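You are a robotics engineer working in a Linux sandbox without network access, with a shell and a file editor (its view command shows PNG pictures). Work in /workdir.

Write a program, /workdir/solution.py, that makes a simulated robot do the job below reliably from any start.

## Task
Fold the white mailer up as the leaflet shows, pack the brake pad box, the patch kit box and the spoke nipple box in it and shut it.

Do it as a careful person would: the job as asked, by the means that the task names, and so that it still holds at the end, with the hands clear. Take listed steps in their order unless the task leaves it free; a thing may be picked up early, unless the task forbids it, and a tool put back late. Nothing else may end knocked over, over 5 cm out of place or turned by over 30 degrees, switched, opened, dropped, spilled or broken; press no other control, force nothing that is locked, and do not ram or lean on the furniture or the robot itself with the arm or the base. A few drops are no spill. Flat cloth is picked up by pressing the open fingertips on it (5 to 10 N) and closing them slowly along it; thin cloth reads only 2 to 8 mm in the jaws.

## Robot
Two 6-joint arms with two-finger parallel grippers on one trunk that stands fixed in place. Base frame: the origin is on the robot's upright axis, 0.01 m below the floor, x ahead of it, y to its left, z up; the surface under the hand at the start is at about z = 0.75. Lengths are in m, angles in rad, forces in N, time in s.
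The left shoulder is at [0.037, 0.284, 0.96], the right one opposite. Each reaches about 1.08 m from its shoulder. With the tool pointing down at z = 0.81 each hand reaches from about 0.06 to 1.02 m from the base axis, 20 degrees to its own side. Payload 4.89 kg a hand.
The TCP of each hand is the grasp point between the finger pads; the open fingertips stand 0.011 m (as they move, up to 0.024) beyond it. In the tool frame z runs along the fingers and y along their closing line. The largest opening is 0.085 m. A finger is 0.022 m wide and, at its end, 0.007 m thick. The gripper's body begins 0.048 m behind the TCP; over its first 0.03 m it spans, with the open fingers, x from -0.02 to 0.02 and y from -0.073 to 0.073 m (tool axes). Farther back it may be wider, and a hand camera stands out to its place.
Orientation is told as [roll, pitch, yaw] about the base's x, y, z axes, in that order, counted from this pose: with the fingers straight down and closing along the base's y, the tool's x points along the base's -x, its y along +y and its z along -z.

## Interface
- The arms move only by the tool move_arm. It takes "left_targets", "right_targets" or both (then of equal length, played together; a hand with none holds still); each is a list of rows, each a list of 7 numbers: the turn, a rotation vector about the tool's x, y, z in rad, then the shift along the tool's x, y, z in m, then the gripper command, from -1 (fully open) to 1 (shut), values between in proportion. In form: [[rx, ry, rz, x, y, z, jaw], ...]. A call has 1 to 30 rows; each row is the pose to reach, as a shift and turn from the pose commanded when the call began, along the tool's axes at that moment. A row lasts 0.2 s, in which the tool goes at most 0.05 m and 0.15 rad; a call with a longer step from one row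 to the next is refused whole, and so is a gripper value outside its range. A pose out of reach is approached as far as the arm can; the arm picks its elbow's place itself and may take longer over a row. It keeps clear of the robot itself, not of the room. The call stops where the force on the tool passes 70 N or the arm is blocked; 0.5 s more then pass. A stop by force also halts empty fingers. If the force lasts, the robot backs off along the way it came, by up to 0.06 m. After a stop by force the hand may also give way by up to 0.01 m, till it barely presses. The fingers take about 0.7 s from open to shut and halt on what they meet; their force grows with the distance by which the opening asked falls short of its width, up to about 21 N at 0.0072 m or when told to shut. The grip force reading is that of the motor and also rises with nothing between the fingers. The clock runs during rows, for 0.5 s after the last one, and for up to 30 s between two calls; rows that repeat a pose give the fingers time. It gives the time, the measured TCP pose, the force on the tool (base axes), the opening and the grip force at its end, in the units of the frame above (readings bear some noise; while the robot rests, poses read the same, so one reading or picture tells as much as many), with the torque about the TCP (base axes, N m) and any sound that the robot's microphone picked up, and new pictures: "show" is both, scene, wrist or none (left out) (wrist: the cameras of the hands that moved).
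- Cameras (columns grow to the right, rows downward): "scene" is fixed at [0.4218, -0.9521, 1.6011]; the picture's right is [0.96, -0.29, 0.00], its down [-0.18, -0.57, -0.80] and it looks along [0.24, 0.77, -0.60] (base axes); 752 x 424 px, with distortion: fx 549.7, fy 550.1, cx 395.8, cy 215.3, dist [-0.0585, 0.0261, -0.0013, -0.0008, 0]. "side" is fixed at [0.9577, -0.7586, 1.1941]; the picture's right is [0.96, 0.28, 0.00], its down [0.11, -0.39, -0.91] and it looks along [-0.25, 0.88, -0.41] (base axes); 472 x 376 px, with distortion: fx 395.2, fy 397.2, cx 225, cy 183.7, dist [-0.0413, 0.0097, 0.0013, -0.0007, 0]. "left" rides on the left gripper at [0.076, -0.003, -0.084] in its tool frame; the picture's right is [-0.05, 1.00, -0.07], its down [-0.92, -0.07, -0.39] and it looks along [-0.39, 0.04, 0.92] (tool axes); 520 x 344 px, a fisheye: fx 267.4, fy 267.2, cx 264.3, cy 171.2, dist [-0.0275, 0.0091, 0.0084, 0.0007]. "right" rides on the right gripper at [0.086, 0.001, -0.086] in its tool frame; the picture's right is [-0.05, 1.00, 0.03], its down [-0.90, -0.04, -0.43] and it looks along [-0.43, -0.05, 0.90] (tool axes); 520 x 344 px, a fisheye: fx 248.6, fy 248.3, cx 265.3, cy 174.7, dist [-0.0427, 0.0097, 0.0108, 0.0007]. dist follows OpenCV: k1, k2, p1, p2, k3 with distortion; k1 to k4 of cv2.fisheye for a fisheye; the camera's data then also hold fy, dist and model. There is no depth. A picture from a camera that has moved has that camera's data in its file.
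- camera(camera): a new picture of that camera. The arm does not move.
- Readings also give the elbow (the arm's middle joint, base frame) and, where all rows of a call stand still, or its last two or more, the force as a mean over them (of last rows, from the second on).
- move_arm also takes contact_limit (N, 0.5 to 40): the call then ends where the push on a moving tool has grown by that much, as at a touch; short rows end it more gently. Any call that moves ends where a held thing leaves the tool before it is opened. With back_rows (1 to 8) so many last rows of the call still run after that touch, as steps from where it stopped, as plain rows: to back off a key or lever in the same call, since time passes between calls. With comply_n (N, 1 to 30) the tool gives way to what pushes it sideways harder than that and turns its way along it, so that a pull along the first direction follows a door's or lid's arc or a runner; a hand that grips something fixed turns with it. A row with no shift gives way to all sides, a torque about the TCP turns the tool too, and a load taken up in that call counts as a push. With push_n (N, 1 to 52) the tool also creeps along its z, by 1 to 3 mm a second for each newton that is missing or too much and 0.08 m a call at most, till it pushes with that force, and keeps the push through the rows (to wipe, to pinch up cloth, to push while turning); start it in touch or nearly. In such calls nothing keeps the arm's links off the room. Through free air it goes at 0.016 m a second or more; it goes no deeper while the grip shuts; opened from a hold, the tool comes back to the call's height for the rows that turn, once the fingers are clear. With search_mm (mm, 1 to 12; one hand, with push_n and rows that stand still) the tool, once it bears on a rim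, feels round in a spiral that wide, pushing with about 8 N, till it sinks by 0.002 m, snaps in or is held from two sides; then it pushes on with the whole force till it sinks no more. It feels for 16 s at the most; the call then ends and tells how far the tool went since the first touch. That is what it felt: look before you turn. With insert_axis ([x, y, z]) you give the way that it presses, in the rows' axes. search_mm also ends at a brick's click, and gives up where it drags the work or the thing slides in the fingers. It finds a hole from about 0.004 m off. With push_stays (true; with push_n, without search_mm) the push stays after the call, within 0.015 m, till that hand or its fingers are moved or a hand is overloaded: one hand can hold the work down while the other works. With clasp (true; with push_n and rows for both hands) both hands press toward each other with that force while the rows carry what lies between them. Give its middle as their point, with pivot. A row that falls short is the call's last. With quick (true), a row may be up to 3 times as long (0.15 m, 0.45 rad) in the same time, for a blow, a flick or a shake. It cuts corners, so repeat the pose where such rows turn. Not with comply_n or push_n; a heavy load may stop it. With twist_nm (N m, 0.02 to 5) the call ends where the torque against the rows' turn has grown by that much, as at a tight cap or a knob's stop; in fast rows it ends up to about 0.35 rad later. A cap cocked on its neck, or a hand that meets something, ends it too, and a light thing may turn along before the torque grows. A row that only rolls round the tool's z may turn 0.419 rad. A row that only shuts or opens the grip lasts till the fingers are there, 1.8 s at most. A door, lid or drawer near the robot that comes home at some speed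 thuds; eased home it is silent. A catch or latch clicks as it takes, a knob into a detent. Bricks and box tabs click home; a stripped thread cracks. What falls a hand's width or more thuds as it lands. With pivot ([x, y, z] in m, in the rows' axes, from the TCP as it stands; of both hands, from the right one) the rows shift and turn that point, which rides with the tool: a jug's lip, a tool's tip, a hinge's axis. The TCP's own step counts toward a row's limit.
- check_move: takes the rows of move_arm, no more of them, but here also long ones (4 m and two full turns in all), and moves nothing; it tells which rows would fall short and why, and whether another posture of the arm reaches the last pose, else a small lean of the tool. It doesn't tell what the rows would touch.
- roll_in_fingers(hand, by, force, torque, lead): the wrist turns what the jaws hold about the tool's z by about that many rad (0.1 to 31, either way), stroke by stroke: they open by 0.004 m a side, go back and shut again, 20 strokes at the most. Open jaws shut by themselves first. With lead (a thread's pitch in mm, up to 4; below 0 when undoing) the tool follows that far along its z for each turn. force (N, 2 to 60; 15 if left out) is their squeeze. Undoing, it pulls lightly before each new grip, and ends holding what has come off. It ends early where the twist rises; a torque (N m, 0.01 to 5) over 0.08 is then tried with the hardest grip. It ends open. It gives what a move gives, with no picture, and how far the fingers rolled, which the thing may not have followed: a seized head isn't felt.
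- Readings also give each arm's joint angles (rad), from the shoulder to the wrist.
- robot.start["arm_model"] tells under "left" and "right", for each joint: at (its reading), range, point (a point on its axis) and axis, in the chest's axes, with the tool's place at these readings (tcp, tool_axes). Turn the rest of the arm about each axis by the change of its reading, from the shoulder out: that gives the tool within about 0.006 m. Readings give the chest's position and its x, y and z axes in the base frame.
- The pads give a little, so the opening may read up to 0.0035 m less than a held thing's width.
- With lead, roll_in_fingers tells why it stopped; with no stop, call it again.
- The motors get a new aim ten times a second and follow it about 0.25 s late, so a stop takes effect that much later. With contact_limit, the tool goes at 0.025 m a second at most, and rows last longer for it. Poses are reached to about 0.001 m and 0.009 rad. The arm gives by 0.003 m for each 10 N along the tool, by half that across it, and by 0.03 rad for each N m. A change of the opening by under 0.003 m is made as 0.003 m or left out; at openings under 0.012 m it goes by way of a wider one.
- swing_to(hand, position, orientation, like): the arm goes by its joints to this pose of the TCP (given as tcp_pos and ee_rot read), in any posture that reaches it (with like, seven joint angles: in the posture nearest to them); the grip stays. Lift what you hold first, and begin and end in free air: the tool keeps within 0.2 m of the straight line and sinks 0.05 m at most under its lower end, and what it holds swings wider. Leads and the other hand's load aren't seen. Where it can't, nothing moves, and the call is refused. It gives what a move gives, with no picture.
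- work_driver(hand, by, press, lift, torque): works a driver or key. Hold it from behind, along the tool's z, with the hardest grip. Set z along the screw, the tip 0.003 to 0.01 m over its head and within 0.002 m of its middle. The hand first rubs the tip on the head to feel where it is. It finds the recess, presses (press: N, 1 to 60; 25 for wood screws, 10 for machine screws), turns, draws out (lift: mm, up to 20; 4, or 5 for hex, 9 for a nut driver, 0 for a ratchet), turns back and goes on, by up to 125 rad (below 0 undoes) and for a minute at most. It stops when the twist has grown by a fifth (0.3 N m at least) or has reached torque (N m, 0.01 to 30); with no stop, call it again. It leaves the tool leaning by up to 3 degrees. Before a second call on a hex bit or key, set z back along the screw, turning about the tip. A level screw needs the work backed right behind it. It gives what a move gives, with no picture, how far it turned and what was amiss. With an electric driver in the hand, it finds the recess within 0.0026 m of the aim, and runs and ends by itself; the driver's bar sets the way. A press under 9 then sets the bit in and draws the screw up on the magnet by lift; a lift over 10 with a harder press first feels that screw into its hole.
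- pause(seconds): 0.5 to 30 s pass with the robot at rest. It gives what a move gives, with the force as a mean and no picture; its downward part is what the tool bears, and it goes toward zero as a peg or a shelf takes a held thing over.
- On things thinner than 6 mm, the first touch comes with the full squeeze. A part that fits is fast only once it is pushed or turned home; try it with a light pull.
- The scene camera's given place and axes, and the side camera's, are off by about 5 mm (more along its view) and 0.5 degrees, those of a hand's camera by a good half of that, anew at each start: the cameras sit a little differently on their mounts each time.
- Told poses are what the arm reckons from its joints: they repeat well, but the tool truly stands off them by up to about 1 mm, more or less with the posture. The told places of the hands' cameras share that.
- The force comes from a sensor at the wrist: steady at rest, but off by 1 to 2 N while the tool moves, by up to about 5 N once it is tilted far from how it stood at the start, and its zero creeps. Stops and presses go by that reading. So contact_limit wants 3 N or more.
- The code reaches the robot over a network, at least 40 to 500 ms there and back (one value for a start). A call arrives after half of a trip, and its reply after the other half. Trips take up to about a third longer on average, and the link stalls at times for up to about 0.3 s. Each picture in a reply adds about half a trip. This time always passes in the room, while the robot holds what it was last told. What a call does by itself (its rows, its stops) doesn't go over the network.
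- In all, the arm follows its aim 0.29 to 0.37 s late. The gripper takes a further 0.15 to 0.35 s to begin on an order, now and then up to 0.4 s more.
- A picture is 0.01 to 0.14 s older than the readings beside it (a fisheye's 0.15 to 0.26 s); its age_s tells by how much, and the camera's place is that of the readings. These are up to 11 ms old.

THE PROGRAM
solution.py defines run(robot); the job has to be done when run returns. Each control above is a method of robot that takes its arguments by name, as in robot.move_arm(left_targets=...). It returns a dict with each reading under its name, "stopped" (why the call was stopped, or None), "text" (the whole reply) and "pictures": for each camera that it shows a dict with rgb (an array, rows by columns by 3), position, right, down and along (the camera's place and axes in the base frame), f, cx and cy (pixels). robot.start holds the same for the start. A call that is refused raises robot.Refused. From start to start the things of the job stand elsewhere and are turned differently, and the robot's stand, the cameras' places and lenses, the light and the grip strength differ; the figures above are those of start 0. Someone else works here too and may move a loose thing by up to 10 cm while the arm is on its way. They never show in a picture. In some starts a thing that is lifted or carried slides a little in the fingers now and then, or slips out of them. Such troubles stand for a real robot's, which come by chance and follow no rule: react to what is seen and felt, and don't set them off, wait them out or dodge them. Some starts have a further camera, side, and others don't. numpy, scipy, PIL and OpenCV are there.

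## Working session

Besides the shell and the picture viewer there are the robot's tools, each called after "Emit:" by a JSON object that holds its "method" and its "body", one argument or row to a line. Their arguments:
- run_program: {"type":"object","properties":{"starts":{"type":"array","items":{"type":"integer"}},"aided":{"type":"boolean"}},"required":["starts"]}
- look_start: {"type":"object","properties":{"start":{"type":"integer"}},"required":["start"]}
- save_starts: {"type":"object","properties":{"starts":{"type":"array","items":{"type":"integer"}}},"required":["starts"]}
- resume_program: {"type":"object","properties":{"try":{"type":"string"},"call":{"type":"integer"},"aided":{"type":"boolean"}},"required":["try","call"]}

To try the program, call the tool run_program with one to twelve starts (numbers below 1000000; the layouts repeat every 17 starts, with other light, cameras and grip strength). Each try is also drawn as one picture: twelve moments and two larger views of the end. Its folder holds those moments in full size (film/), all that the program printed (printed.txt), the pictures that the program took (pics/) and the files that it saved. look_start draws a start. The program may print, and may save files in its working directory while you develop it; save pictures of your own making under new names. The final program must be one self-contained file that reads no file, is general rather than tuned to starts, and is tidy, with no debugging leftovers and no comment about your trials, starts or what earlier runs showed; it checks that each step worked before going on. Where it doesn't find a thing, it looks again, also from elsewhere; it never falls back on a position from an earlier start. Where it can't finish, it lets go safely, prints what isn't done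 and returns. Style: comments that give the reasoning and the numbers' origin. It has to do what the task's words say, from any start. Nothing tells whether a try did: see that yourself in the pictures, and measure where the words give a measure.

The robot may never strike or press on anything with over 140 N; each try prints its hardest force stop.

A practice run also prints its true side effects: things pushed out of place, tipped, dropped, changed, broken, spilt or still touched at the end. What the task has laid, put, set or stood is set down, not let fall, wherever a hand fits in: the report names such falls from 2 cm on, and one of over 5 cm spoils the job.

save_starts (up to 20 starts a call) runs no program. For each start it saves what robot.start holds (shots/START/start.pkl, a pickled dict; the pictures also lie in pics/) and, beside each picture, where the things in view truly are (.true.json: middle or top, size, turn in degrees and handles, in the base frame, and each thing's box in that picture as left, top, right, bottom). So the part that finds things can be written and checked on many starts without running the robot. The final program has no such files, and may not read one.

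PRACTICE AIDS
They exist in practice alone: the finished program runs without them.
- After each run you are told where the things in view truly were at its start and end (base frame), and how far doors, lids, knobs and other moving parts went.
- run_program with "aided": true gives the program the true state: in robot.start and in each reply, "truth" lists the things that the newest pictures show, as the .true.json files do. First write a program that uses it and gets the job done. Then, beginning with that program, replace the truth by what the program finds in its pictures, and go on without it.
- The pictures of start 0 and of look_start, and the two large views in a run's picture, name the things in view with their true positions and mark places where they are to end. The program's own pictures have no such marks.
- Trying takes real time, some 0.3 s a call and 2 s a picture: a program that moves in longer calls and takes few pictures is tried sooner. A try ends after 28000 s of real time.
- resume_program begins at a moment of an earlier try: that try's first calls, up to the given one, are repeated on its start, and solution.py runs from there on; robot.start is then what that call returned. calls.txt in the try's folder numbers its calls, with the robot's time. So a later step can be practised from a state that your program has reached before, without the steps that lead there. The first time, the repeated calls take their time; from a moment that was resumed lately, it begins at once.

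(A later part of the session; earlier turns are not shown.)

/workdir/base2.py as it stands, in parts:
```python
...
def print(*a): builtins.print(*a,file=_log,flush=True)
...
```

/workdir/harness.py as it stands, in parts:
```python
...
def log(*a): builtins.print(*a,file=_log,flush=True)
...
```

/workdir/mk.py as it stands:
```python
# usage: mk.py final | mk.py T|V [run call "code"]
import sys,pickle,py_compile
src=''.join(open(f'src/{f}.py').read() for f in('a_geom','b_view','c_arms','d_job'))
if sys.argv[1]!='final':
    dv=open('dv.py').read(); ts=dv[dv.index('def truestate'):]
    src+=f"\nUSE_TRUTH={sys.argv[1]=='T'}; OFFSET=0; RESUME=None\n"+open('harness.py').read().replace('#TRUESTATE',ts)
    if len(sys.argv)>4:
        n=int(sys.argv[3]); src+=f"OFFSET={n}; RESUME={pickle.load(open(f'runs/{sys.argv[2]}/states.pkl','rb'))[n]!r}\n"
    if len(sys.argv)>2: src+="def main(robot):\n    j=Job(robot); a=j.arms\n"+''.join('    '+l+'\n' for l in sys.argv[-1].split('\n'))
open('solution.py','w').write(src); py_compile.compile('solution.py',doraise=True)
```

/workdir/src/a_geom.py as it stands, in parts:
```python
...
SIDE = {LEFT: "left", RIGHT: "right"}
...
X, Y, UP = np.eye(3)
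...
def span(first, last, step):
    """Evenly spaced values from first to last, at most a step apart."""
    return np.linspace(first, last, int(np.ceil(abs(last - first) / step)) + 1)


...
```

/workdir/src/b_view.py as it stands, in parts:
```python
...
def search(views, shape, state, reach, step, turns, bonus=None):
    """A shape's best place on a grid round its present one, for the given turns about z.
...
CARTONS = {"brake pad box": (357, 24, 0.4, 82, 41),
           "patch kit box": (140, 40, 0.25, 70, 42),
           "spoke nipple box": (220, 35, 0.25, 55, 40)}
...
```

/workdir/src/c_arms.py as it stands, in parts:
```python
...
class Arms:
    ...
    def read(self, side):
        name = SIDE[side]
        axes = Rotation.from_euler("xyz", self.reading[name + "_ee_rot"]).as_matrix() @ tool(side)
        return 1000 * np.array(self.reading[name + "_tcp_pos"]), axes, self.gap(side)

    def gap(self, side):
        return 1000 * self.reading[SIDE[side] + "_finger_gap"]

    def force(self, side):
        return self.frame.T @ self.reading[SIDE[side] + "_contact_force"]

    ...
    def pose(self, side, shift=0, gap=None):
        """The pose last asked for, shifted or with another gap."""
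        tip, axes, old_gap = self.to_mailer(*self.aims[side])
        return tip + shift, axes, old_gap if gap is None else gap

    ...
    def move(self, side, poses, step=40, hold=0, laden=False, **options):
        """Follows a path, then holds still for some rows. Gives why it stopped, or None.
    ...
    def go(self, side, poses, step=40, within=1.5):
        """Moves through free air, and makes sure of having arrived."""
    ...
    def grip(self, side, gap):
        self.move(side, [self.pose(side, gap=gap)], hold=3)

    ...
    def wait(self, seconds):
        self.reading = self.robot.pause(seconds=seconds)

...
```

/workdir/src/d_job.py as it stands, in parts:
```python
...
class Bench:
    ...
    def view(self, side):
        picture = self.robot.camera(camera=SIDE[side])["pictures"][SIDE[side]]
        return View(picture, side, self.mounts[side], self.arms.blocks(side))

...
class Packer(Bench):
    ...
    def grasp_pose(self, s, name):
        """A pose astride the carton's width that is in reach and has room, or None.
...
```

Emit:
{"method": "run_program", "body": {
  "starts": [400941],
  "aided": true
}}

```text
start 400941: the program ran to its end; ended at 267 s after 104 calls; force stops 0; side effects: none; picture: runs/070_start400941/film.png
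truly, at the start (base frame, m): white mailer middle [0.432, 0.057, 0.732], turned -105.0 degrees; brake pad box middle [0.389, 0.396, 0.739], turned -99.0 degrees; white mailer inside top [0.436, 0.056, 0.733], turned -105.0 degrees; patch kit box middle [0.492, -0.264, 0.738], turned -90.0 degrees; spoke nipple box middle [0.619, -0.265, 0.739], turned -56.0 degrees; white mailer left inner wall middle [0.483, 0.248, 0.732], turned to 0.0 degrees (shut 90.0, open 0.0); white mailer left wall top middle [0.474, 0.214, 0.732], turned to 0.0 degrees (shut 90.0, open 0.0); white mailer left back ear middle [0.546, 0.146, 0.732], turned to 0.0 degrees (shut 90.0, open 0.0); white mailer left outer wall middle [0.465, 0.179, 0.732], turned to -0.0 degrees (shut 90.0, open 0.0); white mailer left lid wing middle [0.63, 0.115, 0.732], turned to 0.0 degrees (shut 90.0, open 0.0); white mailer left front ear middle [0.377, 0.191, 0.732], turned to -0.0 degrees (shut 90.0, open 0.0); white mailer back wall middle [0.519, 0.034, 0.732], turned to -0.0 degrees (shut 90.0, open 0.0); white mailer right lid wing middle [0.576, -0.09, 0.732], turned to 0.0 degrees (shut 90.0, open 0.0); mailer leaflet middle [0.867, 0.135, 0.863], turned -101.0 degrees; white mailer lid middle [0.603, 0.012, 0.732], turned to -0.0 degrees (shut 90.0, open 0.0); white mailer front wall middle [0.347, 0.08, 0.732], turned to 0.0 degrees (shut 90.0, open 0.0)
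truly, at the end (base frame, m): white mailer middle [0.432, 0.057, 0.732], turned -105.0 degrees; brake pad box middle [0.389, 0.396, 0.739], turned -99.0 degrees; white mailer inside top [0.436, 0.056, 0.733], turned -105.0 degrees; patch kit box middle [0.492, -0.264, 0.738], turned -90.0 degrees; spoke nipple box middle [0.619, -0.265, 0.739], turned -56.0 degrees; white mailer left inner wall middle [0.483, 0.248, 0.732], turned to 0.0 degrees (shut 90.0, open 0.0); white mailer left wall top middle [0.474, 0.214, 0.732], turned to 0.0 degrees (shut 90.0, open 0.0); white mailer left back ear middle [0.546, 0.146, 0.732], turned to 0.0 degrees (shut 90.0, open 0.0); white mailer left outer wall middle [0.465, 0.179, 0.732], turned to -0.0 degrees (shut 90.0, open 0.0); white mailer left lid wing middle [0.63, 0.115, 0.732], turned to 0.0 degrees (shut 90.0, open 0.0); white mailer left front ear middle [0.377, 0.191, 0.732], turned to -0.0 degrees (shut 90.0, open 0.0); white mailer back wall middle [0.519, 0.034, 0.732], turned to -0.0 degrees (shut 90.0, open 0.0); white mailer right lid wing middle [0.576, -0.09, 0.732], turned to 0.0 degrees (shut 90.0, open 0.0); mailer leaflet middle [0.867, 0.135, 0.863], turned -101.0 degrees; white mailer lid middle [0.603, 0.012, 0.732], turned to -0.0 degrees (shut 90.0, open 0.0); white mailer tuck flap middle [0.684, -0.009, 0.732], turned to -0.0 degrees (shut 90.0, open 0.0)
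truly, parts that move: white mailer left inner wall turns from 90 (shut) to 0 (open) degrees: 0 at the start, 0 to 0 on the way, 0 at the end; white mailer left wall top turns from 90 (shut) to 0 (open) degrees: 0 at the start, 0 to 0 on the way, 0 at the end; white mailer left back ear turns from 90 (shut) to 0 (open) degrees: 0 at the start, 0 to 0 on the way, 0 at the end; white mailer left outer wall turns from 90 (shut) to 0 (open) degrees: -0 at the start, -0 to -0 on the way, -0 at the end; white mailer left lid wing turns from 90 (shut) to 0 (open) degrees: 0 at the start, 0 to 0 on the way, 0 at the end; white mailer left front ear turns from 90 (shut) to 0 (open) degrees: -0 at the start, -0 to -0 on the way, -0 at the end; white mailer back wall turns from 90 (shut) to 0 (open) degrees: -0 at the start, -0 to -0 on the way, -0 at the end; white mailer right lid wing turns from 90 (shut) to 0 (open) degrees: 0 at the start, 0 to 0 on the way, 0 at the end
```

```bash
cd /workdir && grep PROBE runs/070_start400941/log.txt
```

```text
PROBE back 4.5 44.6 44.6 43.2 43.2 43.2 43.2 42.2 42.2 42.2 42.2 41.3 41.3 41.3
PROBE back 3.2 44.6 44.6 43.2 43.2 43.2 43.2 42.2 42.2 42.2 42.2 41.3 41.3 41.3
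PROBE back 3.75 44.6 44.6 43.2 43.2 43.2 43.2 42.2 42.2 42.2 42.2 41.3 41.3 41.3
PROBE back 6.1 44.6 44.6 43.2 43.2 43.2 43.2 42.2 42.2 42.2 41.6 41.6 41.6 41.6
PROBE fixed 50 44.6 43.6 43.6 43.6 43.6 42.2 42.2 42.2 42.2 41.6 41.6 41.6 41.3
PROBE 2mm 44.6 44.6 46.5 43.2 43.6 45.2 45.2 42.2 42.2 44.6 44.6 41.6 41.6
PROBE from below 44.6 43.6 43.6 43.6 42.9 43.2 42.2 42.2 42.2 42.2 41.6 41.6 40.9
PROBE random 42.50>42.9 30.30>30.0 42.30>42.9 30.50>30.7 42.70>42.9 30.70>31.4 42.10>41.9 30.10>30.0 42.90>43.2 30.90>31.4 42.40>41.9 42.60>43.2 42.40>41.9
```

```bash
cd /workdir && W=190 ./lg 069_start779321 303 340 | grep -E "LOOK|W=|T=" ; python3 - <<'EOF'
import glob,re
for d in sorted(glob.glob('runs/069*')+glob.glob('runs/051*')+glob.glob('runs/054*')+glob.glob('runs/065*')):
    L=open(d+'/log.txt').read().split('\n'); i=next((k for k,l in enumerate(L) if 'bend_flap' in l),None)
    if i is None: continue
    out={'l':[],'r':[]}
    for l in L[i:]:
        if 'close_lid' in l: break
        for h in 'lr':
            m=re.search(h+r'W=(-?\d+)',l)
            if m and ('LOOK' in l or int(m[1])>150 or out[h]): out[h].append(('(%s)' if 'LOOK' in l else '%s')%m[1])
    print(d[5:],' '.join(out['l']),'|',' '.join(out['r']))
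EOF
```

```text
[305] bend_flap:1401 l[108.8 24.4 159.3] F[-0.3 -5.8 5.2] g2.6/40 Lid=-32 T=117 
[306] bend_flap:1403 l[43.1 24.7 182.7] F[-1. -2.7 -0.5] g2.6/40 Lid=1 T=65 
[307] bend_flap:1404 l[43. 24.4 182.9] F[-1.8 -1.5 -2.1] g30.0/0 Lid=-2 T=62 
 LOOK 310 bend_flap:1406 1s q0.35 Lid=-3 T=63 d[0.3 -0.1 0.2] ERR[-0.1 -0.6 -0.2] lfE:92/90 rT:87/93
[314] bend_wing:1432 l[45.5 84. 115.9] F[-1.6 -1.9 -4.4] g2.6/40 lW=85 
[315] bend_wing:1433 l[48.7 92.2 115.6] F[0.3 0.2 1.3] g2.6/39 lW=48 
[316] bend_wing:1434 l[48.8 92. 115.2] F[-1. -0.3 -0.8] g30.0/0 lW=43 patch=[5 -55 13]-0/1 
[319] bend_wing:1437 l[45.7 85. 115.6] F[1.4 4. 3.2] g42.2/0 lW=96 
[320] bend_wing:1439 l[55.2 44.6 114.7] F[0.3 2.4 4.7] g15.2/1 Lid=-4 lW=164 
[321] bend_wing:1442 l[27.1 44.3 116.7] F[1.7 2.7 3.7] g72.9/0 Lid=-2 lW=88 
 LOOK 324 bend_wing:1444 1s q0.37 Lid=-3 lW=86 d[-0.2 0.1 0.3] ERR[-0.3 -0.3 -0.1] lfE:92/90 rT:87/93 rI:84/86
 LOOK 328 shut:1511 1s q0.32 d[0.6 -0.4 -0.3] ERR[0.3 -0.7 -0.2] lfE:92/90 rT:87/93 rI:84/86
 LOOK 334 shut:1506 1s q0.31 Lid=-6 d[1. 2.1 -0.5] ERR[1. -0.3 -0.3] lfE:92/90 rT:86/93 rI:84/86
[338] bend_wing:1432 r[48. -83.5 115.7] F[-1.4 1.1 2.9] g2.6/40 Lid=-5 rW=85 
[339] bend_wing:1433 r[51.3 -91.8 115.8] F[-2.5 4.2 1.9] g2.6/40 rW=48 
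[340] bend_wing:1434 r[50.5 -92.3 115.3] F[-1.3 2.8 -1.6] g30.0/0 rW=43 
051_start17 165 92 (91) 89 | 163 88 (87)
051_start20 164 89 (87) 83 | 164 88 (88)
051_start21 165 90 (90) 88 | 165 89 (88)
051_start23 164 90 (89) 88 85 | 163 90 (90)
051_start24 165 90 (88) 85 | 164 89 (89)
051_start25 163 88 (86) 82 | 163 89 (88)
051_start26 163 88 (88) 86 | 164 88 (88)
051_start29 168 89 (89) 86 | 163 87 (87)
051_start30 164 89 (87) 83 | 164 89 (90)
051_start31 169 92 (91) 109 92 87 | 166 92 (91)
051_start32 164 88 (87) 86 | 163 88 (88)
054_start828126 163 90 (88) 88 85 83 | 166 90 (89)
065_start592219 165 90 (89) 88 86 | 166 91 (91)
069_start123770 164 89 (88) 86 | 164 88 (87)
069_start20 164 89 (88) 84 | 164 88 (87)
069_start202954 164 89 (87) 85 | 164 89 (86)
069_start27 164 90 (90) 88 | 163 89 (88)
069_start31 164 89 (87) 86 | 168 91 (92)
069_start382480 162 88 (86) 84 | 164 89 (88)
069_start58557 164 88 (87) 86 80 | 164 88 (88)
069_start691173 163 89 (88) 84 | 164 91 (90)
069_start779321 164 88 (86) 79 | 163 88 (86)
069_start909846 165 89 (88) 86 82 | 162 90 (90)
069_start91285 163 88 (88) | 162 87 (87)
```

```bash
cd /workdir && cat src/b_view.py
```

```text
# ---------------------------------------------------------------- seeing

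class View:
    """One picture of a hand's fisheye camera, prepared for matching edges.

    mount: the shift and turn by which the camera is off its told place.
    blocks: point clouds round the hands, whose images are left out.
    """

    BINS = 12                   # directions of edges, 15 degrees apart

    def __init__(self, picture, hand, mount, blocks):
        self.picture, self.hand, self.mount = picture, hand, mount
        self.rgb = np.ascontiguousarray(picture["rgb"][..., :3], np.uint8)
        # Logarithms make contrast independent of exposure. Hue counts for more than
        # brightness, since wood grain and shadows change only the latter.
        r, g, b = np.log(self.rgb.astype(np.float32) + 20).transpose(2, 0, 1)
        self.tones = np.dstack([(r + g + b) / 3, 1.5 * (r - g), 1.5 * ((r + g) / 2 - b)])
        covered = (cv2.blur(self.rgb.max(2), (5, 5)) < 8).astype(np.uint8)   # beyond the lens
        for block in blocks:
            ahead = block[(block - self.eye()[0]) @ self.eye()[1][:, 2] > 5]
            if len(ahead):
                outline = cv2.convexHull(self.project(ahead).astype(np.int32))
                cv2.fillConvexPoly(covered, outline, 1)
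        covered[[0, -1]] = covered[:, [0, -1]] = 1
        self.clear = cv2.dilate(covered, np.ones((7, 7), np.uint8)) == 0
        self.maps = {}

    def eye(self, mount=None):
        """The camera's place and axes, corrected by its mount's shift and turn."""
        mount = self.mount if mount is None else mount
        axes = np.array([self.picture[k] for k in ("right", "down", "along")], float).T
        place = 1000 * np.array(self.picture["position"]) + axes @ mount[:3]
        return place, axes @ about(mount[3:], 1)

    def project(self, points, mount=None):
        """The pixels of points in the base frame, by OpenCV's fisheye model."""
        place, axes = self.eye(mount)
        local, p = (points - place) @ axes, self.picture
        radius = np.hypot(local[..., 0], local[..., 1]) + 1e-9
        angle = np.arctan2(radius, local[..., 2])
        scale = angle * np.polyval([*p["dist"][3::-1], 1], np.minimum(angle, 1.5) ** 2) / radius
        return local[..., :2] * scale[..., None] * (p["f"], p["fy"]) + (p["cx"], p["cy"])

    def ground(self, pixel, height):
        """Where a pixel's ray meets a level plane, and how many mm a pixel spans there."""
        p, (place, axes) = self.picture, self.eye()
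        way = (np.asarray(pixel) - (p["cx"], p["cy"])) / (p["f"], p["fy"])
        angle = radius = np.hypot(*way) + 1e-9
        for _ in range(5):
            angle = radius / np.polyval([*p["dist"][3::-1], 1], angle ** 2)
        ray = axes @ vec(*way * np.sin(angle) / radius, np.cos(angle))
        distance = (height - place[2]) / min(ray[2], -0.01)
        return place + distance * ray, distance / p["f"]

    def cell(self, pixels):
        """Pixels as array indices. Those outside land on the border, which is never clear."""
        rows, columns = self.clear.shape
        return (np.clip(np.rint(pixels[..., 1]), 0, rows - 1).astype(int),
                np.clip(np.rint(pixels[..., 0]), 0, columns - 1).astype(int))

    def unhidden(self, parts, points):
        """Which of the parts' edge points should show."""
        place, free = self.eye()[0], telling(parts)
        for slab, axes, origin in parts.values():
            inverse = np.linalg.inv(axes)
            free[free] = ~slab.hides(inverse @ (place - origin), (points[free] - origin) @ inverse.T)
        return free

    def edge_map(self, slack):
        """For each direction and pixel: how surely such an edge runs within slack pixels."""
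        if slack in self.maps:
            return self.maps[slack]
        layers = []
        if slack == 0:
            u, v = np.meshgrid(*[np.arange(-7, 8)] * 2)
            for angle in np.arange(self.BINS) * 180 / self.BINS:
                along, across = u * cos(angle) + v * sin(angle), v * cos(angle) - u * sin(angle)
                kernel = across * np.exp(-across ** 2 / 2 - along ** 2 / 18)
                slope = cv2.filter2D(self.tones, -1, kernel / (kernel * across).sum())
                layers.append(np.sqrt((slope ** 2).sum(2)))
            strongest = np.max(layers, axis=0)
            # An edge counts as far as it stands out from the noise and from its surroundings.
            level = 0.006 + np.median(strongest[self.clear]) + cv2.blur(strongest, (11, 11))
            layers = [(g / (strongest + 1e-9)) ** 2 * g ** 3 / (g ** 3 + level ** 3) for g in layers]
        else:
            disc = cv2.getStructuringElement(cv2.MORPH_ELLIPSE, (2 * slack + 1,) * 2)
            for layer in self.edge_map(0):
                near = cv2.GaussianBlur(cv2.dilate(layer, disc), (0, 0), slack / 2)
                layers.append(near - cv2.blur(near, (41, 41)) - 0.1)   # less what chance gives
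        self.maps[slack] = np.array(layers, np.float32) * self.clear
        return self.maps[slack]

    def support(self, points, seconds, slack):
        """For each point of an edge: above 0 if the picture shows it, below if not."""
        pixels = self.project(points)
        way = self.project(seconds) - pixels
        bins = np.rint(np.arctan2(way[..., 1], way[..., 0]) / np.pi * self.BINS).astype(int)
        return self.edge_map(slack)[(bins % self.BINS, *self.cell(pixels))]

    def crossings(self, pixels, normals, reach):
        """The edges that cross each pixel's normal: their offsets and weights."""
        offsets = np.arange(-reach - 2, reach + 3)
        tangents = normals[:, ::-1] * (1, -1)
        profile = 0
        for along in range(-3, 4):
            grid = (pixels + along * tangents)[:, None] + offsets[:, None] * normals[:, None]
            profile += cv2.remap(self.tones, grid.astype(np.float32), None, cv2.INTER_LINEAR,
                                 borderMode=cv2.BORDER_REPLICATE) / 7
        slope = np.linalg.norm(profile[:, 2:] - profile[:, :-2], axis=2) / 2
        before, peak, after = slope[:, :-2], slope[:, 1:-1], slope[:, 2:]
        found = (peak > before) & (peak >= after)
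        shift = found * (after - before) / np.maximum(2 * (2 * peak - before - after), 1e-9)
        level = 0.012 + 0.3 * slope.max(1, keepdims=True)
        return offsets[2:-2] + shift, found * peak ** 3 / (peak ** 3 + level ** 3)


def match(views, parts, slack=1):
    """How well the pictures bear out these parts' edges: the sum and the number of points."""
    points, seconds = edges_of(parts)
    total = count = 0
    for view in views:
        free = view.unhidden(parts, points)
        support = view.support(points[free], seconds[free], slack)
        total, count = total + support.sum(), count + np.count_nonzero(support)
    return total, count


def search(views, shape, state, reach, step, turns, bonus=None):
    """A shape's best place on a grid round its present one, for the given turns about z.

    A pixel spans about 1.25 mm, and the slack bridges half a step of the grid.
    """
    shifts = np.array(list(product(span(-reach, reach, step), span(-reach, reach, step), [0])))
    best, slack = (-np.inf,), int(np.ceil(step / 2.5))
    for yaw in state["yaw"] + turns:
        parts = shape({**state, "yaw": yaw})
        points, seconds = edges_of(parts)
        scores = 0
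        for view in views:
            chosen = np.flatnonzero(view.unhidden(parts, points))[::len(points) // 400 + 1]
            scores += view.support(points[chosen] + shifts[:, None],
                                   seconds[chosen] + shifts[:, None], slack).sum(1)
            if bonus:
                scores += bonus(parts, shifts)
        best = max(best, (scores.max(), *shifts[scores.argmax(), :2], yaw))
    return {**state, "x": state["x"] + best[1], "y": state["y"] + best[2], "yaw": best[3]}


def refine(views, shape, state, spreads, widths=(3, 2, 1.3, 1), calibrate=False):
    """Draws a shape's edges onto the nearest ones in the pictures, by least squares.

    spreads: the entries of the state that may change, and by about how much.
    widths: how near, in pixels, an edge has to be to count, round by round.
    calibrate: also correct the cameras' mounts, which are off by about 3 mm and 0.3 degrees.
    """
    prior, state, keys = state, dict(state), list(spreads)
    mounts = {view.hand: view.mount for view in views} if calibrate else {}
    stiffness = np.array([*spreads.values(), *[3, 3, 3, 0.3, 0.3, 0.3] * len(mounts)]) ** -2.0
    for width in widths:
        parts = shape(state)
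        points, seconds = edges_of(parts)
        nudged = [edges_of(shape({**state, key: state[key] + 0.1}))[0] for key in keys]
        slopes, offsets, weights = [], [], []
        for view in views:
            free = view.unhidden(parts, points) & view.clear[view.cell(view.project(points))]
            if not free.any():
                continue
            pixels = view.project(points[free])
            normals = (view.project(seconds[free]) - pixels)[:, ::-1] * (-1, 1)
            normals /= np.linalg.norm(normals, axis=1, keepdims=True) + 1e-9
            moved = [view.project(p[free]) for p in nudged]
            moved += [view.project(points[free], mount + nudge) if hand == view.hand else pixels
                      for hand, mount in mounts.items() for nudge in 0.1 * np.eye(6)]
            slopes.append(((np.array(moved) - pixels) * normals).sum(2).T / 0.1)
            offset, weight = view.crossings(pixels, normals, int(3 * width) + 2)
            offsets.append(offset)
            weights.append(weight)
        if not slopes:
            break
        slopes, offsets, weights = map(np.vstack, (slopes, offsets, weights))
        strayed = np.hstack([[state[key] - prior[key] for key in keys], *mounts.values()])
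        change = np.zeros(len(stiffness))
        for _ in range(12):
            pull = weights * np.exp(-0.5 * ((offsets - (slopes @ change)[:, None]) / width) ** 2)
            total = pull.sum(1) + 1e-9
            aim = (pull * offsets).sum(1) / total
            trust = total / (total + 0.3) / (2 * width) ** 2
            change = np.linalg.solve((slopes.T * trust) @ slopes + np.diag(stiffness),
                                     slopes.T @ (trust * aim) - stiffness * strayed)
        for key, value in zip(keys, change):
            state[key] += value
        for mount, value in zip(mounts.values(), change[len(keys):].reshape(-1, 6)):
            mount += value
    return state


def quality(views, parts):
    """The mean support of the edges in view: about 0.5 for a true fit, under 0.2 for a false one."""
    total, count = match(views, parts)
    return total / (count + 10)


def track_mailer(views, state, ranges):
    """The mailer's state from its expected one, or None if it isn't seen.

    ranges: the folds that were just worked, each with the least and greatest angle to try.
    """
    def score(guess):
        return match(views, mailer_parts(guess), 2)[0]

    def fold_by_fold(guess):
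        for _, (name, ends) in product(range(2), ranges.items()):
            guess = max(({**guess, name: angle} for angle in span(*ends, 3)), key=score)
        return guess

    failed = {name: ends[0] for name, ends in ranges.items()}       # a second guess to begin from
    spreads = {name: 6 if name in ranges else 2 for name in PANELS if name != "floor"}
    spreads.update(x=6, y=6, yaw=3)
    fits = []
    # First where it should be; then as far off as someone may have moved it.
    for reach, step, turn in ((12, 3, 4), (120, 6, 36)):
        fit = search(views, mailer_parts, state, reach, step, span(-turn, turn, step / 3))
        fit = max(fold_by_fold(fit), fold_by_fold({**fit, **failed}), key=score)
        fit = refine(views, mailer_parts, fit, spreads)
        fits.append((quality(views, mailer_parts(fit)), fit))
        if fits[-1][0] > 0.33:
            break
    grade, fit = max(fits, key=lambda pair: pair[0])
    return fit if grade > 0.22 else None


# For each carton: its hue and the band round it in degrees, its saturation out of the glare, and
# its usual length and width. Red has wood and orange cloth for neighbours, so its limits are tight.
CARTONS = {"brake pad box": (357, 24, 0.4, 82, 41),
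           "patch kit box": (140, 40, 0.25, 70, 42),
           "spoke nipple box": (220, 35, 0.25, 55, 40)}
CARTON_HEIGHT = 16              # all of these sizes are first guesses, which the fit corrects


def carton_parts(state):
    """A carton lying flat, as its coloured part and the part under its white stripe."""
    axes = about(UP, state["yaw"]) * (state["length"], state["width"], state["height"])
    middle = vec(state["x"], state["y"], state["z"] + state["height"] / 2)
    return {"colour": (CUBE, axes * (1, 0.66, 1), middle - 0.17 * axes[:, 1]),
            "stripe": (CUBE, axes * (1, 0.34, 1), middle + 0.33 * axes[:, 1])}


def find_carton(view, white, name, level, known, size):
    """A carton's state, or None.

    white: the card's colour; level(point): the height it lies at; known: its last state, if any.
    size: its length and width once they are measured, for shadows in the tray would add to them.
    """
    hue, band, saturation, length, width = CARTONS[name]
    smooth = cv2.GaussianBlur(view.rgb, (0, 0), 1)
    hsv = cv2.cvtColor((smooth / white).astype(np.float32), cv2.COLOR_RGB2HSV)
    in_band = (np.abs((hsv[..., 0] - hue + 180) % 360 - 180) < band) & (smooth.max(2) > 20) & view.clear
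    tint = in_band * np.minimum(hsv[..., 1] / saturation, 1)
    top = np.array(list(product(span(-0.4, 0.4, 0.2), (-0.3, 0, 0.3), [0.5])))
    spreads = dict(x=5, y=5, yaw=5, height=1, **{} if size else dict(length=5, width=2.5))

    def painted(parts, shifts):
        """How much more of the colour lies where it belongs than on the stripe, 0 to 1."""
        colour, stripe = (tint[view.cell(view.project(top @ axes.T + origin + shifts[:, None]))]
                          for _, axes, origin in parts.values())
        return colour.mean(1) - stripe.mean(1)

    def seeds(least):
        """Rough fits to the largest patches that have this much of the colour."""
        patches = cv2.morphologyEx(np.uint8(tint >= least), cv2.MORPH_CLOSE, np.ones((5, 5), np.uint8))
        _, _, stats, centres = cv2.connectedComponentsWithStats(patches)
        for patch in 1 + np.argsort(-stats[1:, cv2.CC_STAT_AREA])[:4]:
            point, scale = view.ground(centres[patch], level(None) + CARTON_HEIGHT)
            # The coloured part of a top has 1500 to 2300 square mm, less if partly hidden.
            if scale < 3 and 150 < stats[patch, cv2.CC_STAT_AREA] * scale ** 2 < 6000:
                seed = dict(size or known or dict(length=length, width=width),
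                            x=point[0], y=point[1], z=level(point), yaw=0, height=CARTON_HEIGHT)
                yield search([view], carton_parts, seed, 36, 3, np.arange(0, 360, 6),
                             lambda parts, shifts: 40 * painted(parts, shifts))

    def stretched(fit, end, by):
        return {**fit, "length": fit["length"] + by, "x": fit["x"] + end * by / 2 * cos(fit["yaw"]),
                "y": fit["y"] + end * by / 2 * sin(fit["yaw"])}

    def judged(seed):
        """A score, 0.5 to 0.8 for a true carton, and the refined fit."""
        fit = refine([view], carton_parts, {**seed, "height": CARTON_HEIGHT}, spreads)
        # An end's upper and lower edges are easily taken for each other, so try along the way.
        for end in () if size else (1, -1):
            fit = max((stretched({**fit, "height": CARTON_HEIGHT}, end, by) for by in span(-10, 10, 1)),
                      key=lambda guess: match([view], carton_parts(guess))[0])
        fit = refine([view], carton_parts, fit, spreads, widths=(1.3, 1))
        parts = carton_parts(fit)
        grade = quality([view], parts)
        oddness = np.abs(vec(fit["length"], fit["width"]) / (length, width) - 1).max()
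        if grade < (0.2 if size else 0.27) or oddness > 0.15:       # sizes vary by some percent only
            return 0, None
        return grade + 0.3 * painted(parts, np.zeros((1, 3)))[0], fit

    # Glare washes the colour out, so the last known place is tried whatever its colour,
    # and paler patches are tried if the bright ones yield nothing.
    fits = [judged(search([view], carton_parts, known, 6, 2, span(-4, 4, 2)))] if known else [(0, None)]
    for least in (1, 0.5):
        fits += map(judged, seeds(least))
        score, fit = max(fits, key=lambda pair: pair[0])
        if score > 0.42:
            return fit
    return None
```

```bash
cd /workdir
cat x0.txt > xc.txt; cat >> xc.txt <<'EOF'
for n,s in zip(CARTONS,(1,-1,-1)):
    p=j.grasp_pose(s,n)
    if p is None: continue
    w=j.cartons[n]['width']; a.go(s,[(p[0]+90*UP,*p[1:])]); j.view(s); a.go(s,[(p[0]+28*UP,*p[1:])]); a.wait(3)
    t=T[n]; j.cartons[n].update(x=t['centre'][0]*1000,y=t['centre'][1]*1000,yaw=t['yaw'])
    p=j.grasp_pose(s,n)
    if p is None: a.go(s,[a.pose(s,90*UP)]); continue
    a.go(s,[(p[0]+28*UP,*p[1:])]); a.go(s,[(p[0]+3*UP,*p[1:])],step=5); a.wait(1); z0=a.force(s)[2]; o=[]; a.heard=''
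    for d in span(-.1,1.15,.25):
        r=[]
        for rep in range(3):
            g=w-d; a.move(s,[a.pose(s,gap=g+4.5)]*3+[a.pose(s,gap=g)],hold=2); r.append(f"{a.reading[SIDE[s]+'_grip_force']:.1f}")
        gp=a.gap(s)-w
        a.move(s,[a.pose(s,-2.5*UP)],step=.5,hold=3); dn=a.force(s)[2]; f=a.reading[SIDE[s]+'_grip_force']
        a.move(s,[a.pose(s,gap=g+6)]*4+[a.pose(s,2.5*UP,g+6)],hold=3); 
        o.append(f"{d:.2f}>{gp:.1f}: {' '.join(r)} /{f:.1f} P{dn-a.force(s)[2]:.1f}{'X'*('crack' in a.heard)}"); a.heard=''
    log('PROBE',n[0],w,' | '.join(o))
    a.grip(s,w+12); a.go(s,[a.pose(s,90*UP)])
EOF
python3 mk.py V "$(cat xc.txt)"
```

```text
(no output)
```

Emit:
{"method": "run_program", "body": {
  "starts": [400941,202954,12,31],
  "aided": true
}}

```text
start 400941: the program ran to its end; ended at 316 s after 127 calls; force stops 0; side effects: none; picture: runs/071_start400941/film.png
truly, at the start (base frame, m): white mailer middle [0.432, 0.057, 0.732], turned -105.0 degrees; brake pad box middle [0.389, 0.396, 0.739], turned -99.0 degrees; white mailer inside top [0.436, 0.056, 0.733], turned -105.0 degrees; patch kit box middle [0.492, -0.264, 0.738], turned -90.0 degrees; spoke nipple box middle [0.619, -0.265, 0.739], turned -56.0 degrees; white mailer left inner wall middle [0.483, 0.248, 0.732], turned to 0.0 degrees (shut 90.0, open 0.0); white mailer left wall top middle [0.474, 0.214, 0.732], turned to 0.0 degrees (shut 90.0, open 0.0); white mailer left back ear middle [0.546, 0.146, 0.732], turned to 0.0 degrees (shut 90.0, open 0.0); white mailer left outer wall middle [0.465, 0.179, 0.732], turned to -0.0 degrees (shut 90.0, open 0.0); white mailer left lid wing middle [0.63, 0.115, 0.732], turned to 0.0 degrees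 (shut 90.0, open 0.0); white mailer left front ear middle [0.377, 0.191, 0.732], turned to -0.0 degrees (shut 90.0, open 0.0); white mailer back wall middle [0.519, 0.034, 0.732], turned to -0.0 degrees (shut 90.0, open 0.0); white mailer right lid wing middle [0.576, -0.09, 0.732], turned to 0.0 degrees (shut 90.0, open 0.0); mailer leaflet middle [0.867, 0.135, 0.863], turned -101.0 degrees; white mailer lid middle [0.603, 0.012, 0.732], turned to -0.0 degrees (shut 90.0, open 0.0); white mailer front wall middle [0.347, 0.08, 0.732], turned to 0.0 degrees (shut 90.0, open 0.0)
truly, at the end (base frame, m): white mailer middle [0.432, 0.057, 0.732], turned -105.0 degrees; brake pad box middle [0.389, 0.396, 0.739], turned -99.0 degrees; white mailer inside top [0.436, 0.056, 0.733], turned -105.0 degrees; patch kit box middle [0.492, -0.264, 0.738], turned -90.0 degrees; spoke nipple box middle [0.619, -0.265, 0.739], turned -56.0 degrees; white mailer right lid wing middle [0.576, -0.09, 0.732], turned to 0.0 degrees (shut 90.0, open 0.0); white mailer left inner wall middle [0.483, 0.248, 0.732], turned to 0.0 degrees (shut 90.0, open 0.0); white mailer left wall top middle [0.474, 0.214, 0.732], turned to 0.0 degrees (shut 90.0, open 0.0); white mailer left front ear middle [0.377, 0.191, 0.732], turned to -0.0 degrees (shut 90.0, open 0.0); orange t-shirt middle [0.749, -0.453, 0.76], its own corners (two of the hem, then the upper outer ends) [[0.669, -0.443, 0.732], [0.742, -0.483, 0.735], [0.748, -0.54, 0.731], [0.682, -0.373, 0.731]], the middle of its top edge [0.849, -0.465, 0.739], 18% lying open; white mailer right back ear middle [0.488, -0.076, 0.732], turned to 0.0 degrees (shut 90.0, open 0.0); white mailer left outer wall middle [0.465, 0.179, 0.732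], turned to -0.0 degrees (shut 90.0, open 0.0); white mailer tuck flap middle [0.684, -0.009, 0.732], turned to -0.0 degrees (shut 90.0, open 0.0); white mailer right inner wall middle [0.382, -0.133, 0.732], turned to 0.0 degrees (shut 90.0, open 0.0); white mailer lid middle [0.603, 0.012, 0.732], turned to -0.0 degrees (shut 90.0, open 0.0); white mailer right wall top middle [0.391, -0.099, 0.732], turned to 0.0 degrees (shut 90.0, open 0.0)
truly, parts that move: white mailer left inner wall turns from 90 (shut) to 0 (open) degrees: 0 at the start, 0 to 0 on the way, 0 at the end; white mailer left wall top turns from 90 (shut) to 0 (open) degrees: 0 at the start, 0 to 0 on the way, 0 at the end; white mailer left back ear turns from 90 (shut) to 0 (open) degrees: 0 at the start, 0 to 0 on the way, 0 at the end; white mailer left outer wall turns from 90 (shut) to 0 (open) degrees: -0 at the start, -0 to -0 on the way, -0 at the end; white mailer left lid wing turns from 90 (shut) to 0 (open) degrees: 0 at the start, 0 to 0 on the way, 0 at the end; white mailer left front ear turns from 90 (shut) to 0 (open) degrees: -0 at the start, -0 to -0 on the way, -0 at the end; white mailer back wall turns from 90 (shut) to 0 (open) degrees: -0 at the start, -0 to -0 on the way, -0 at the end; white mailer right lid wing turns from 90 (shut) to 0 (open) degrees: 0 at the start, 0 to 0 on the way, 0 at the end

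start 202954: the program ran to its end; ended at 264 s after 127 calls; force stops 0; side effects: none; picture: runs/071_start202954/film.png
truly, at the start (base frame, m): white mailer middle [0.704, 0.06, 0.744], turned -99.0 degrees; brake pad box middle [0.871, 0.329, 0.751], turned -3.0 degrees; white mailer inside top [0.708, 0.059, 0.745], turned -99.0 degrees; patch kit box middle [0.562, -0.2, 0.75], turned -128.0 degrees; spoke nipple box middle [0.661, -0.278, 0.751], turned -135.0 degrees; white mailer left front ear middle [0.634, 0.187, 0.744], turned to -0.0 degrees (shut 90.0, open 0.0); white mailer left inner wall middle [0.733, 0.255, 0.744], turned to 0.0 degrees (shut 90.0, open 0.0); white mailer left wall top middle [0.728, 0.22, 0.744], turned to 0.0 degrees (shut 90.0, open 0.0); white mailer left outer wall middle [0.723, 0.185, 0.744], turned to -0.0 degrees (shut 90.0, open 0.0); white mailer right inner wall middle [0.675, -0.135, 0.744], turned to 0.0 degrees (shut 90.0, open 0.0); white mailer front wall middle [0.616, 0.073, 0.744], turned to 0.0 degrees (shut 90.0, open 0.0); white mailer right wall top middle [0.68, -0.1, 0.744], turned to 0.0 degrees (shut 90.0, open 0.0); white mailer left back ear middle [0.808, 0.161, 0.744], turned to 0.0 degrees (shut 90.0, open 0.0); white mailer right front ear middle [0.6, -0.041, 0.744], turned to -0.0 degrees (shut 90.0, open 0.0); white mailer right outer wall middle [0.685, -0.065, 0.744], turned to -0.0 degrees (shut 90.0, open 0.0); white mailer right back ear middle [0.774, -0.067, 0.744], turned to 0.0 degrees (shut 90.0, open 0.0)
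truly, at the end (base frame, m): white mailer middle [0.704, 0.06, 0.744], turned -99.0 degrees; brake pad box middle [0.871, 0.329, 0.751], turned -3.0 degrees; white mailer inside top [0.708, 0.059, 0.745], turned -99.0 degrees; patch kit box middle [0.562, -0.2, 0.75], turned -128.0 degrees; spoke nipple box middle [0.66, -0.278, 0.751], turned -135.0 degrees; white mailer right inner wall middle [0.675, -0.135, 0.744], turned to 0.0 degrees (shut 90.0, open 0.0); white mailer left inner wall middle [0.733, 0.255, 0.744], turned to 0.0 degrees (shut 90.0, open 0.0); white mailer left wall top middle [0.728, 0.22, 0.744], turned to 0.0 degrees (shut 90.0, open 0.0); white mailer left back ear middle [0.808, 0.161, 0.744], turned to 0.0 degrees (shut 90.0, open 0.0); white mailer right wall top middle [0.68, -0.1, 0.744], turned to 0.0 degrees (shut 90.0, open 0.0); white mailer left lid wing middle [0.894, 0.139, 0.744], turned to 0.0 degrees (shut 90.0, open 0.0); white mailer left outer wall middle [0.723, 0.185, 0.744], turned to -0.0 degrees (shut 90.0, open 0.0); white mailer right outer wall middle [0.685, -0.065, 0.744], turned to -0.0 degrees (shut 90.0, open 0.0); white mailer right back ear middle [0.774, -0.067, 0.744], turned to 0.0 degrees (shut 90.0, open 0.0); white mailer right front ear middle [0.6, -0.041, 0.744], turned to -0.0 degrees (shut 90.0, open 0.0); orange t-shirt middle [0.615, -0.547, 0.773], its own corners (two of the hem, then the upper outer ends) [[0.561, -0.488, 0.744], [0.59, -0.565, 0.747], [0.558, -0.612, 0.744], [0.617, -0.442, 0.744]], the middle of its top edge [0.684, -0.621, 0.751], 18% lying open
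truly, parts that move: white mailer left front ear turns from 90 (shut) to 0 (open) degrees: -0 at the start, -0 to -0 on the way, -0 at the end; white mailer left inner wall turns from 90 (shut) to 0 (open) degrees: 0 at the start, 0 to 0 on the way, 0 at the end; white mailer left wall top turns from 90 (shut) to 0 (open) degrees: 0 at the start, 0 to 0 on the way, 0 at the end; white mailer left outer wall turns from 90 (shut) to 0 (open) degrees: -0 at the start, -0 to -0 on the way, -0 at the end; white mailer right inner wall turns from 90 (shut) to 0 (open) degrees: 0 at the start, 0 to 0 on the way, 0 at the end; white mailer front wall turns from 90 (shut) to 0 (open) degrees: 0 at the start, 0 to 0 on the way, 0 at the end; white mailer right wall top turns from 90 (shut) to 0 (open) degrees: 0 at the start, 0 to 0 on the way, 0 at the end; white mailer left back ear turns from 90 (shut) to 0 (open) degrees: 0 at the start, 0 to 0 on the way, 0 at the end

start 12: the program ran to its end; ended at 285 s after 127 calls; force stops 0; side effects: none; picture: runs/071_start12/film.png
truly, at the start (base frame, m): white mailer middle [0.605, -0.047, 0.75], turned -55.0 degrees; brake pad box middle [0.591, 0.289, 0.756], turned -69.0 degrees; white mailer inside top [0.608, -0.045, 0.752], turned -55.0 degrees; patch kit box middle [0.621, -0.3, 0.757], turned -94.0 degrees; spoke nipple box middle [0.767, -0.333, 0.757], turned -90.0 degrees; white mailer left inner wall middle [0.492, 0.115, 0.75], turned to 0.0 degrees (shut 90.0, open 0.0); white mailer left wall top middle [0.512, 0.086, 0.75], turned to 0.0 degrees (shut 90.0, open 0.0); white mailer left back ear middle [0.611, 0.097, 0.75], turned to 0.0 degrees (shut 90.0, open 0.0); white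 mailer left outer wall middle [0.533, 0.056, 0.75], turned to -0.0 degrees (shut 90.0, open 0.0); white mailer left lid wing middle [0.689, 0.141, 0.75], turned to 0.0 degrees (shut 90.0, open 0.0); white mailer right inner wall middle [0.717, -0.209, 0.75], turned to 0.0 degrees (shut 90.0, open 0.0); white mailer right front ear middle [0.598, -0.192, 0.75], turned to -0.0 degrees (shut 90.0, open 0.0); white mailer left front ear middle [0.467, -0.003, 0.75], turned to -0.0 degrees (shut 90.0, open 0.0); white mailer right wall top middle [0.697, -0.18, 0.75], turned to 0.0 degrees (shut 90.0, open 0.0); white mailer right outer wall middle [0.676, -0.151, 0.75], turned to -0.0 degrees (shut 90.0, open 0.0); white mailer back wall middle [0.678, 0.004, 0.75], turned to -0.0 degrees (shut 90.0, open 0.0)
truly, at the end (base frame, m): white mailer middle [0.605, -0.047, 0.75], turned -55.0 degrees; brake pad box middle [0.591, 0.289, 0.756], turned -69.0 degrees; white mailer inside top [0.608, -0.045, 0.752], turned -55.0 degrees; patch kit box middle [0.621, -0.3, 0.757], turned -94.0 degrees; spoke nipple box middle [0.767, -0.335, 0.757], turned -90.0 degrees; white mailer right inner wall middle [0.717, -0.209, 0.75], turned to 0.0 degrees (shut 90.0, open 0.0); white mailer right wall top middle [0.697, -0.18, 0.75], turned to 0.0 degrees (shut 90.0, open 0.0); white mailer left lid wing middle [0.689, 0.141, 0.75], turned to 0.0 degrees (shut 90.0, open 0.0); white mailer left back ear middle [0.611, 0.097, 0.75], turned to 0.0 degrees (shut 90.0, open 0.0); white mailer left inner wall middle [0.492, 0.115, 0.75], turned to 0.0 degrees (shut 90.0, open 0.0); white mailer right outer wall middle [0.676, -0.151, 0.75], turned to -0.0 degrees (shut 90.0, open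 0.0); white mailer left wall top middle [0.512, 0.086, 0.75], turned to 0.0 degrees (shut 90.0, open 0.0); white mailer right front ear middle [0.598, -0.192, 0.75], turned to -0.0 degrees (shut 90.0, open 0.0); white mailer left outer wall middle [0.533, 0.056, 0.75], turned to -0.0 degrees (shut 90.0, open 0.0); white mailer right back ear middle [0.742, -0.092, 0.75], turned to 0.0 degrees (shut 90.0, open 0.0); orange t-shirt middle [0.888, -0.579, 0.779], its own corners (two of the hem, then the upper outer ends) [[0.809, -0.562, 0.751], [0.878, -0.608, 0.754], [0.88, -0.665, 0.75], [0.828, -0.493, 0.75]], the middle of its top edge [0.987, -0.599, 0.758], 18% lying open
truly, parts that move: white mailer left inner wall turns from 90 (shut) to 0 (open) degrees: 0 at the start, 0 to 0 on the way, 0 at the end; white mailer left wall top turns from 90 (shut) to 0 (open) degrees: 0 at the start, 0 to 0 on the way, 0 at the end; white mailer left back ear turns from 90 (shut) to 0 (open) degrees: 0 at the start, 0 to 0 on the way, 0 at the end; white mailer left outer wall turns from 90 (shut) to 0 (open) degrees: -0 at the start, -0 to -0 on the way, -0 at the end; white mailer left lid wing turns from 90 (shut) to 0 (open) degrees: 0 at the start, 0 to 0 on the way, 0 at the end; white mailer right inner wall turns from 90 (shut) to 0 (open) degrees: 0 at the start, 0 to 0 on the way, 0 at the end; white mailer right front ear turns from 90 (shut) to 0 (open) degrees: -0 at the start, -0 to -0 on the way, -0 at the end; white mailer left front ear turns from 90 (shut) to 0 (open) degrees: -0 at the start, -0 to -0 on the way, -0 at the end

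start 31: the program ran to its end; ended at 291 s after 127 calls; force stops 0; side effects: none; picture: runs/071_start31/film.png
truly, at the start (base frame, m): white mailer middle [0.733, -0.02, 0.749], turned -94.0 degrees; brake pad box middle [0.799, 0.28, 0.757], turned 174.0 degrees; white mailer inside top [0.737, -0.02, 0.751], turned -94.0 degrees; patch kit box middle [0.801, -0.29, 0.756], turned -120.0 degrees; spoke nipple box middle [0.881, -0.245, 0.755], turned -109.0 degrees; white mailer right inner wall middle [0.719, -0.217, 0.749], turned to 0.0 degrees (shut 90.0, open 0.0); white mailer left inner wall middle [0.748, 0.177, 0.749], turned to 0.0 degrees (shut 90.0, open 0.0); white mailer right wall top middle [0.721, -0.181, 0.749], turned to 0.0 degrees (shut 90.0, open 0.0); white mailer right front ear middle [0.637, -0.128, 0.749], turned to -0.0 degrees (shut 90.0, open 0.0); white mailer left wall top middle [0.745, 0.141, 0.749], turned to 0.0 degrees (shut 90.0, open 0.0); white mailer left front ear middle [0.654, 0.101, 0.749], turned to -0.0 degrees (shut 90.0, open 0.0); white mailer right outer wall middle [0.724, -0.146, 0.749], turned to -0.0 degrees (shut 90.0, open 0.0); white mailer left outer wall middle [0.742, 0.106, 0.749], turned to -0.0 degrees (shut 90.0, open 0.0); white mailer right back ear middle [0.812, -0.141, 0.749], turned to 0.0 degrees (shut 90.0, open 0.0); white mailer left back ear middle [0.829, 0.088, 0.749], turned to 0.0 degrees (shut 90.0, open 0.0); white mailer front wall middle [0.645, -0.014, 0.749], turned to 0.0 degrees (shut 90.0, open 0.0)
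truly, at the end (base frame, m): white mailer middle [0.733, -0.02, 0.749], turned -94.0 degrees; brake pad box middle [0.799, 0.279, 0.757], turned 174.0 degrees; white mailer inside top [0.737, -0.02, 0.751], turned -94.0 degrees; patch kit box middle [0.801, -0.29, 0.756], turned -120.0 degrees; spoke nipple box middle [0.881, -0.245, 0.755], turned -109.0 degrees; white mailer right lid wing middle [0.902, -0.139, 0.749], turned to 0.0 degrees (shut 90.0, open 0.0); white mailer left inner wall middle [0.748, 0.177, 0.749], turned to 0.0 degrees (shut 90.0, open 0.0); white mailer right back ear middle [0.812, -0.141, 0.749], turned to 0.0 degrees (shut 90.0, open 0.0); white mailer left wall top middle [0.745, 0.141, 0.749], turned to 0.0 degrees (shut 90.0, open 0.0); white mailer right inner wall middle [0.719, -0.217, 0.749], turned to 0.0 degrees (shut 90.0, open 0.0); white mailer right wall top middle [0.721, -0.181, 0.749], turned to 0.0 degrees (shut 90.0, open 0.0); white mailer left outer wall middle [0.742, 0.106, 0.749], turned to -0.0 degrees (shut 90.0, open 0.0); white mailer right outer wall middle [0.724, -0.146, 0.749], turned to -0.0 degrees (shut 90.0, open 0.0); white mailer left back ear middle [0.829, 0.088, 0.749], turned to 0.0 degrees (shut 90.0, open 0.0); white mailer lid middle [0.909, -0.033, 0.749], turned to -0.0 degrees (shut 90.0, open 0.0); white mailer left front ear middle [0.654, 0.101, 0.749], turned to -0.0 degrees (shut 90.0, open 0.0)
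truly, parts that move: white mailer right inner wall turns from 90 (shut) to 0 (open) degrees: 0 at the start, 0 to 0 on the way, 0 at the end; white mailer left inner wall turns from 90 (shut) to 0 (open) degrees: 0 at the start, 0 to 0 on the way, 0 at the end; white mailer right wall top turns from 90 (shut) to 0 (open) degrees: 0 at the start, 0 to 0 on the way, 0 at the end; white mailer right front ear turns from 90 (shut) to 0 (open) degrees: -0 at the start, -0 to -0 on the way, -0 at the end; white mailer left wall top turns from 90 (shut) to 0 (open) degrees: 0 at the start, 0 to 0 on the way, 0 at the end; white mailer left front ear turns from 90 (shut) to 0 (open) degrees: -0 at the start, -0 to -0 on the way, -0 at the end; white mailer right outer wall turns from 90 (shut) to 0 (open) degrees: -0 at the start, -0 to -0 on the way, -0 at the end; white mailer left outer wall turns from 90 (shut) to 0 (open) degrees: -0 at the start, -0 to -0 on the way, -0 at the end
```

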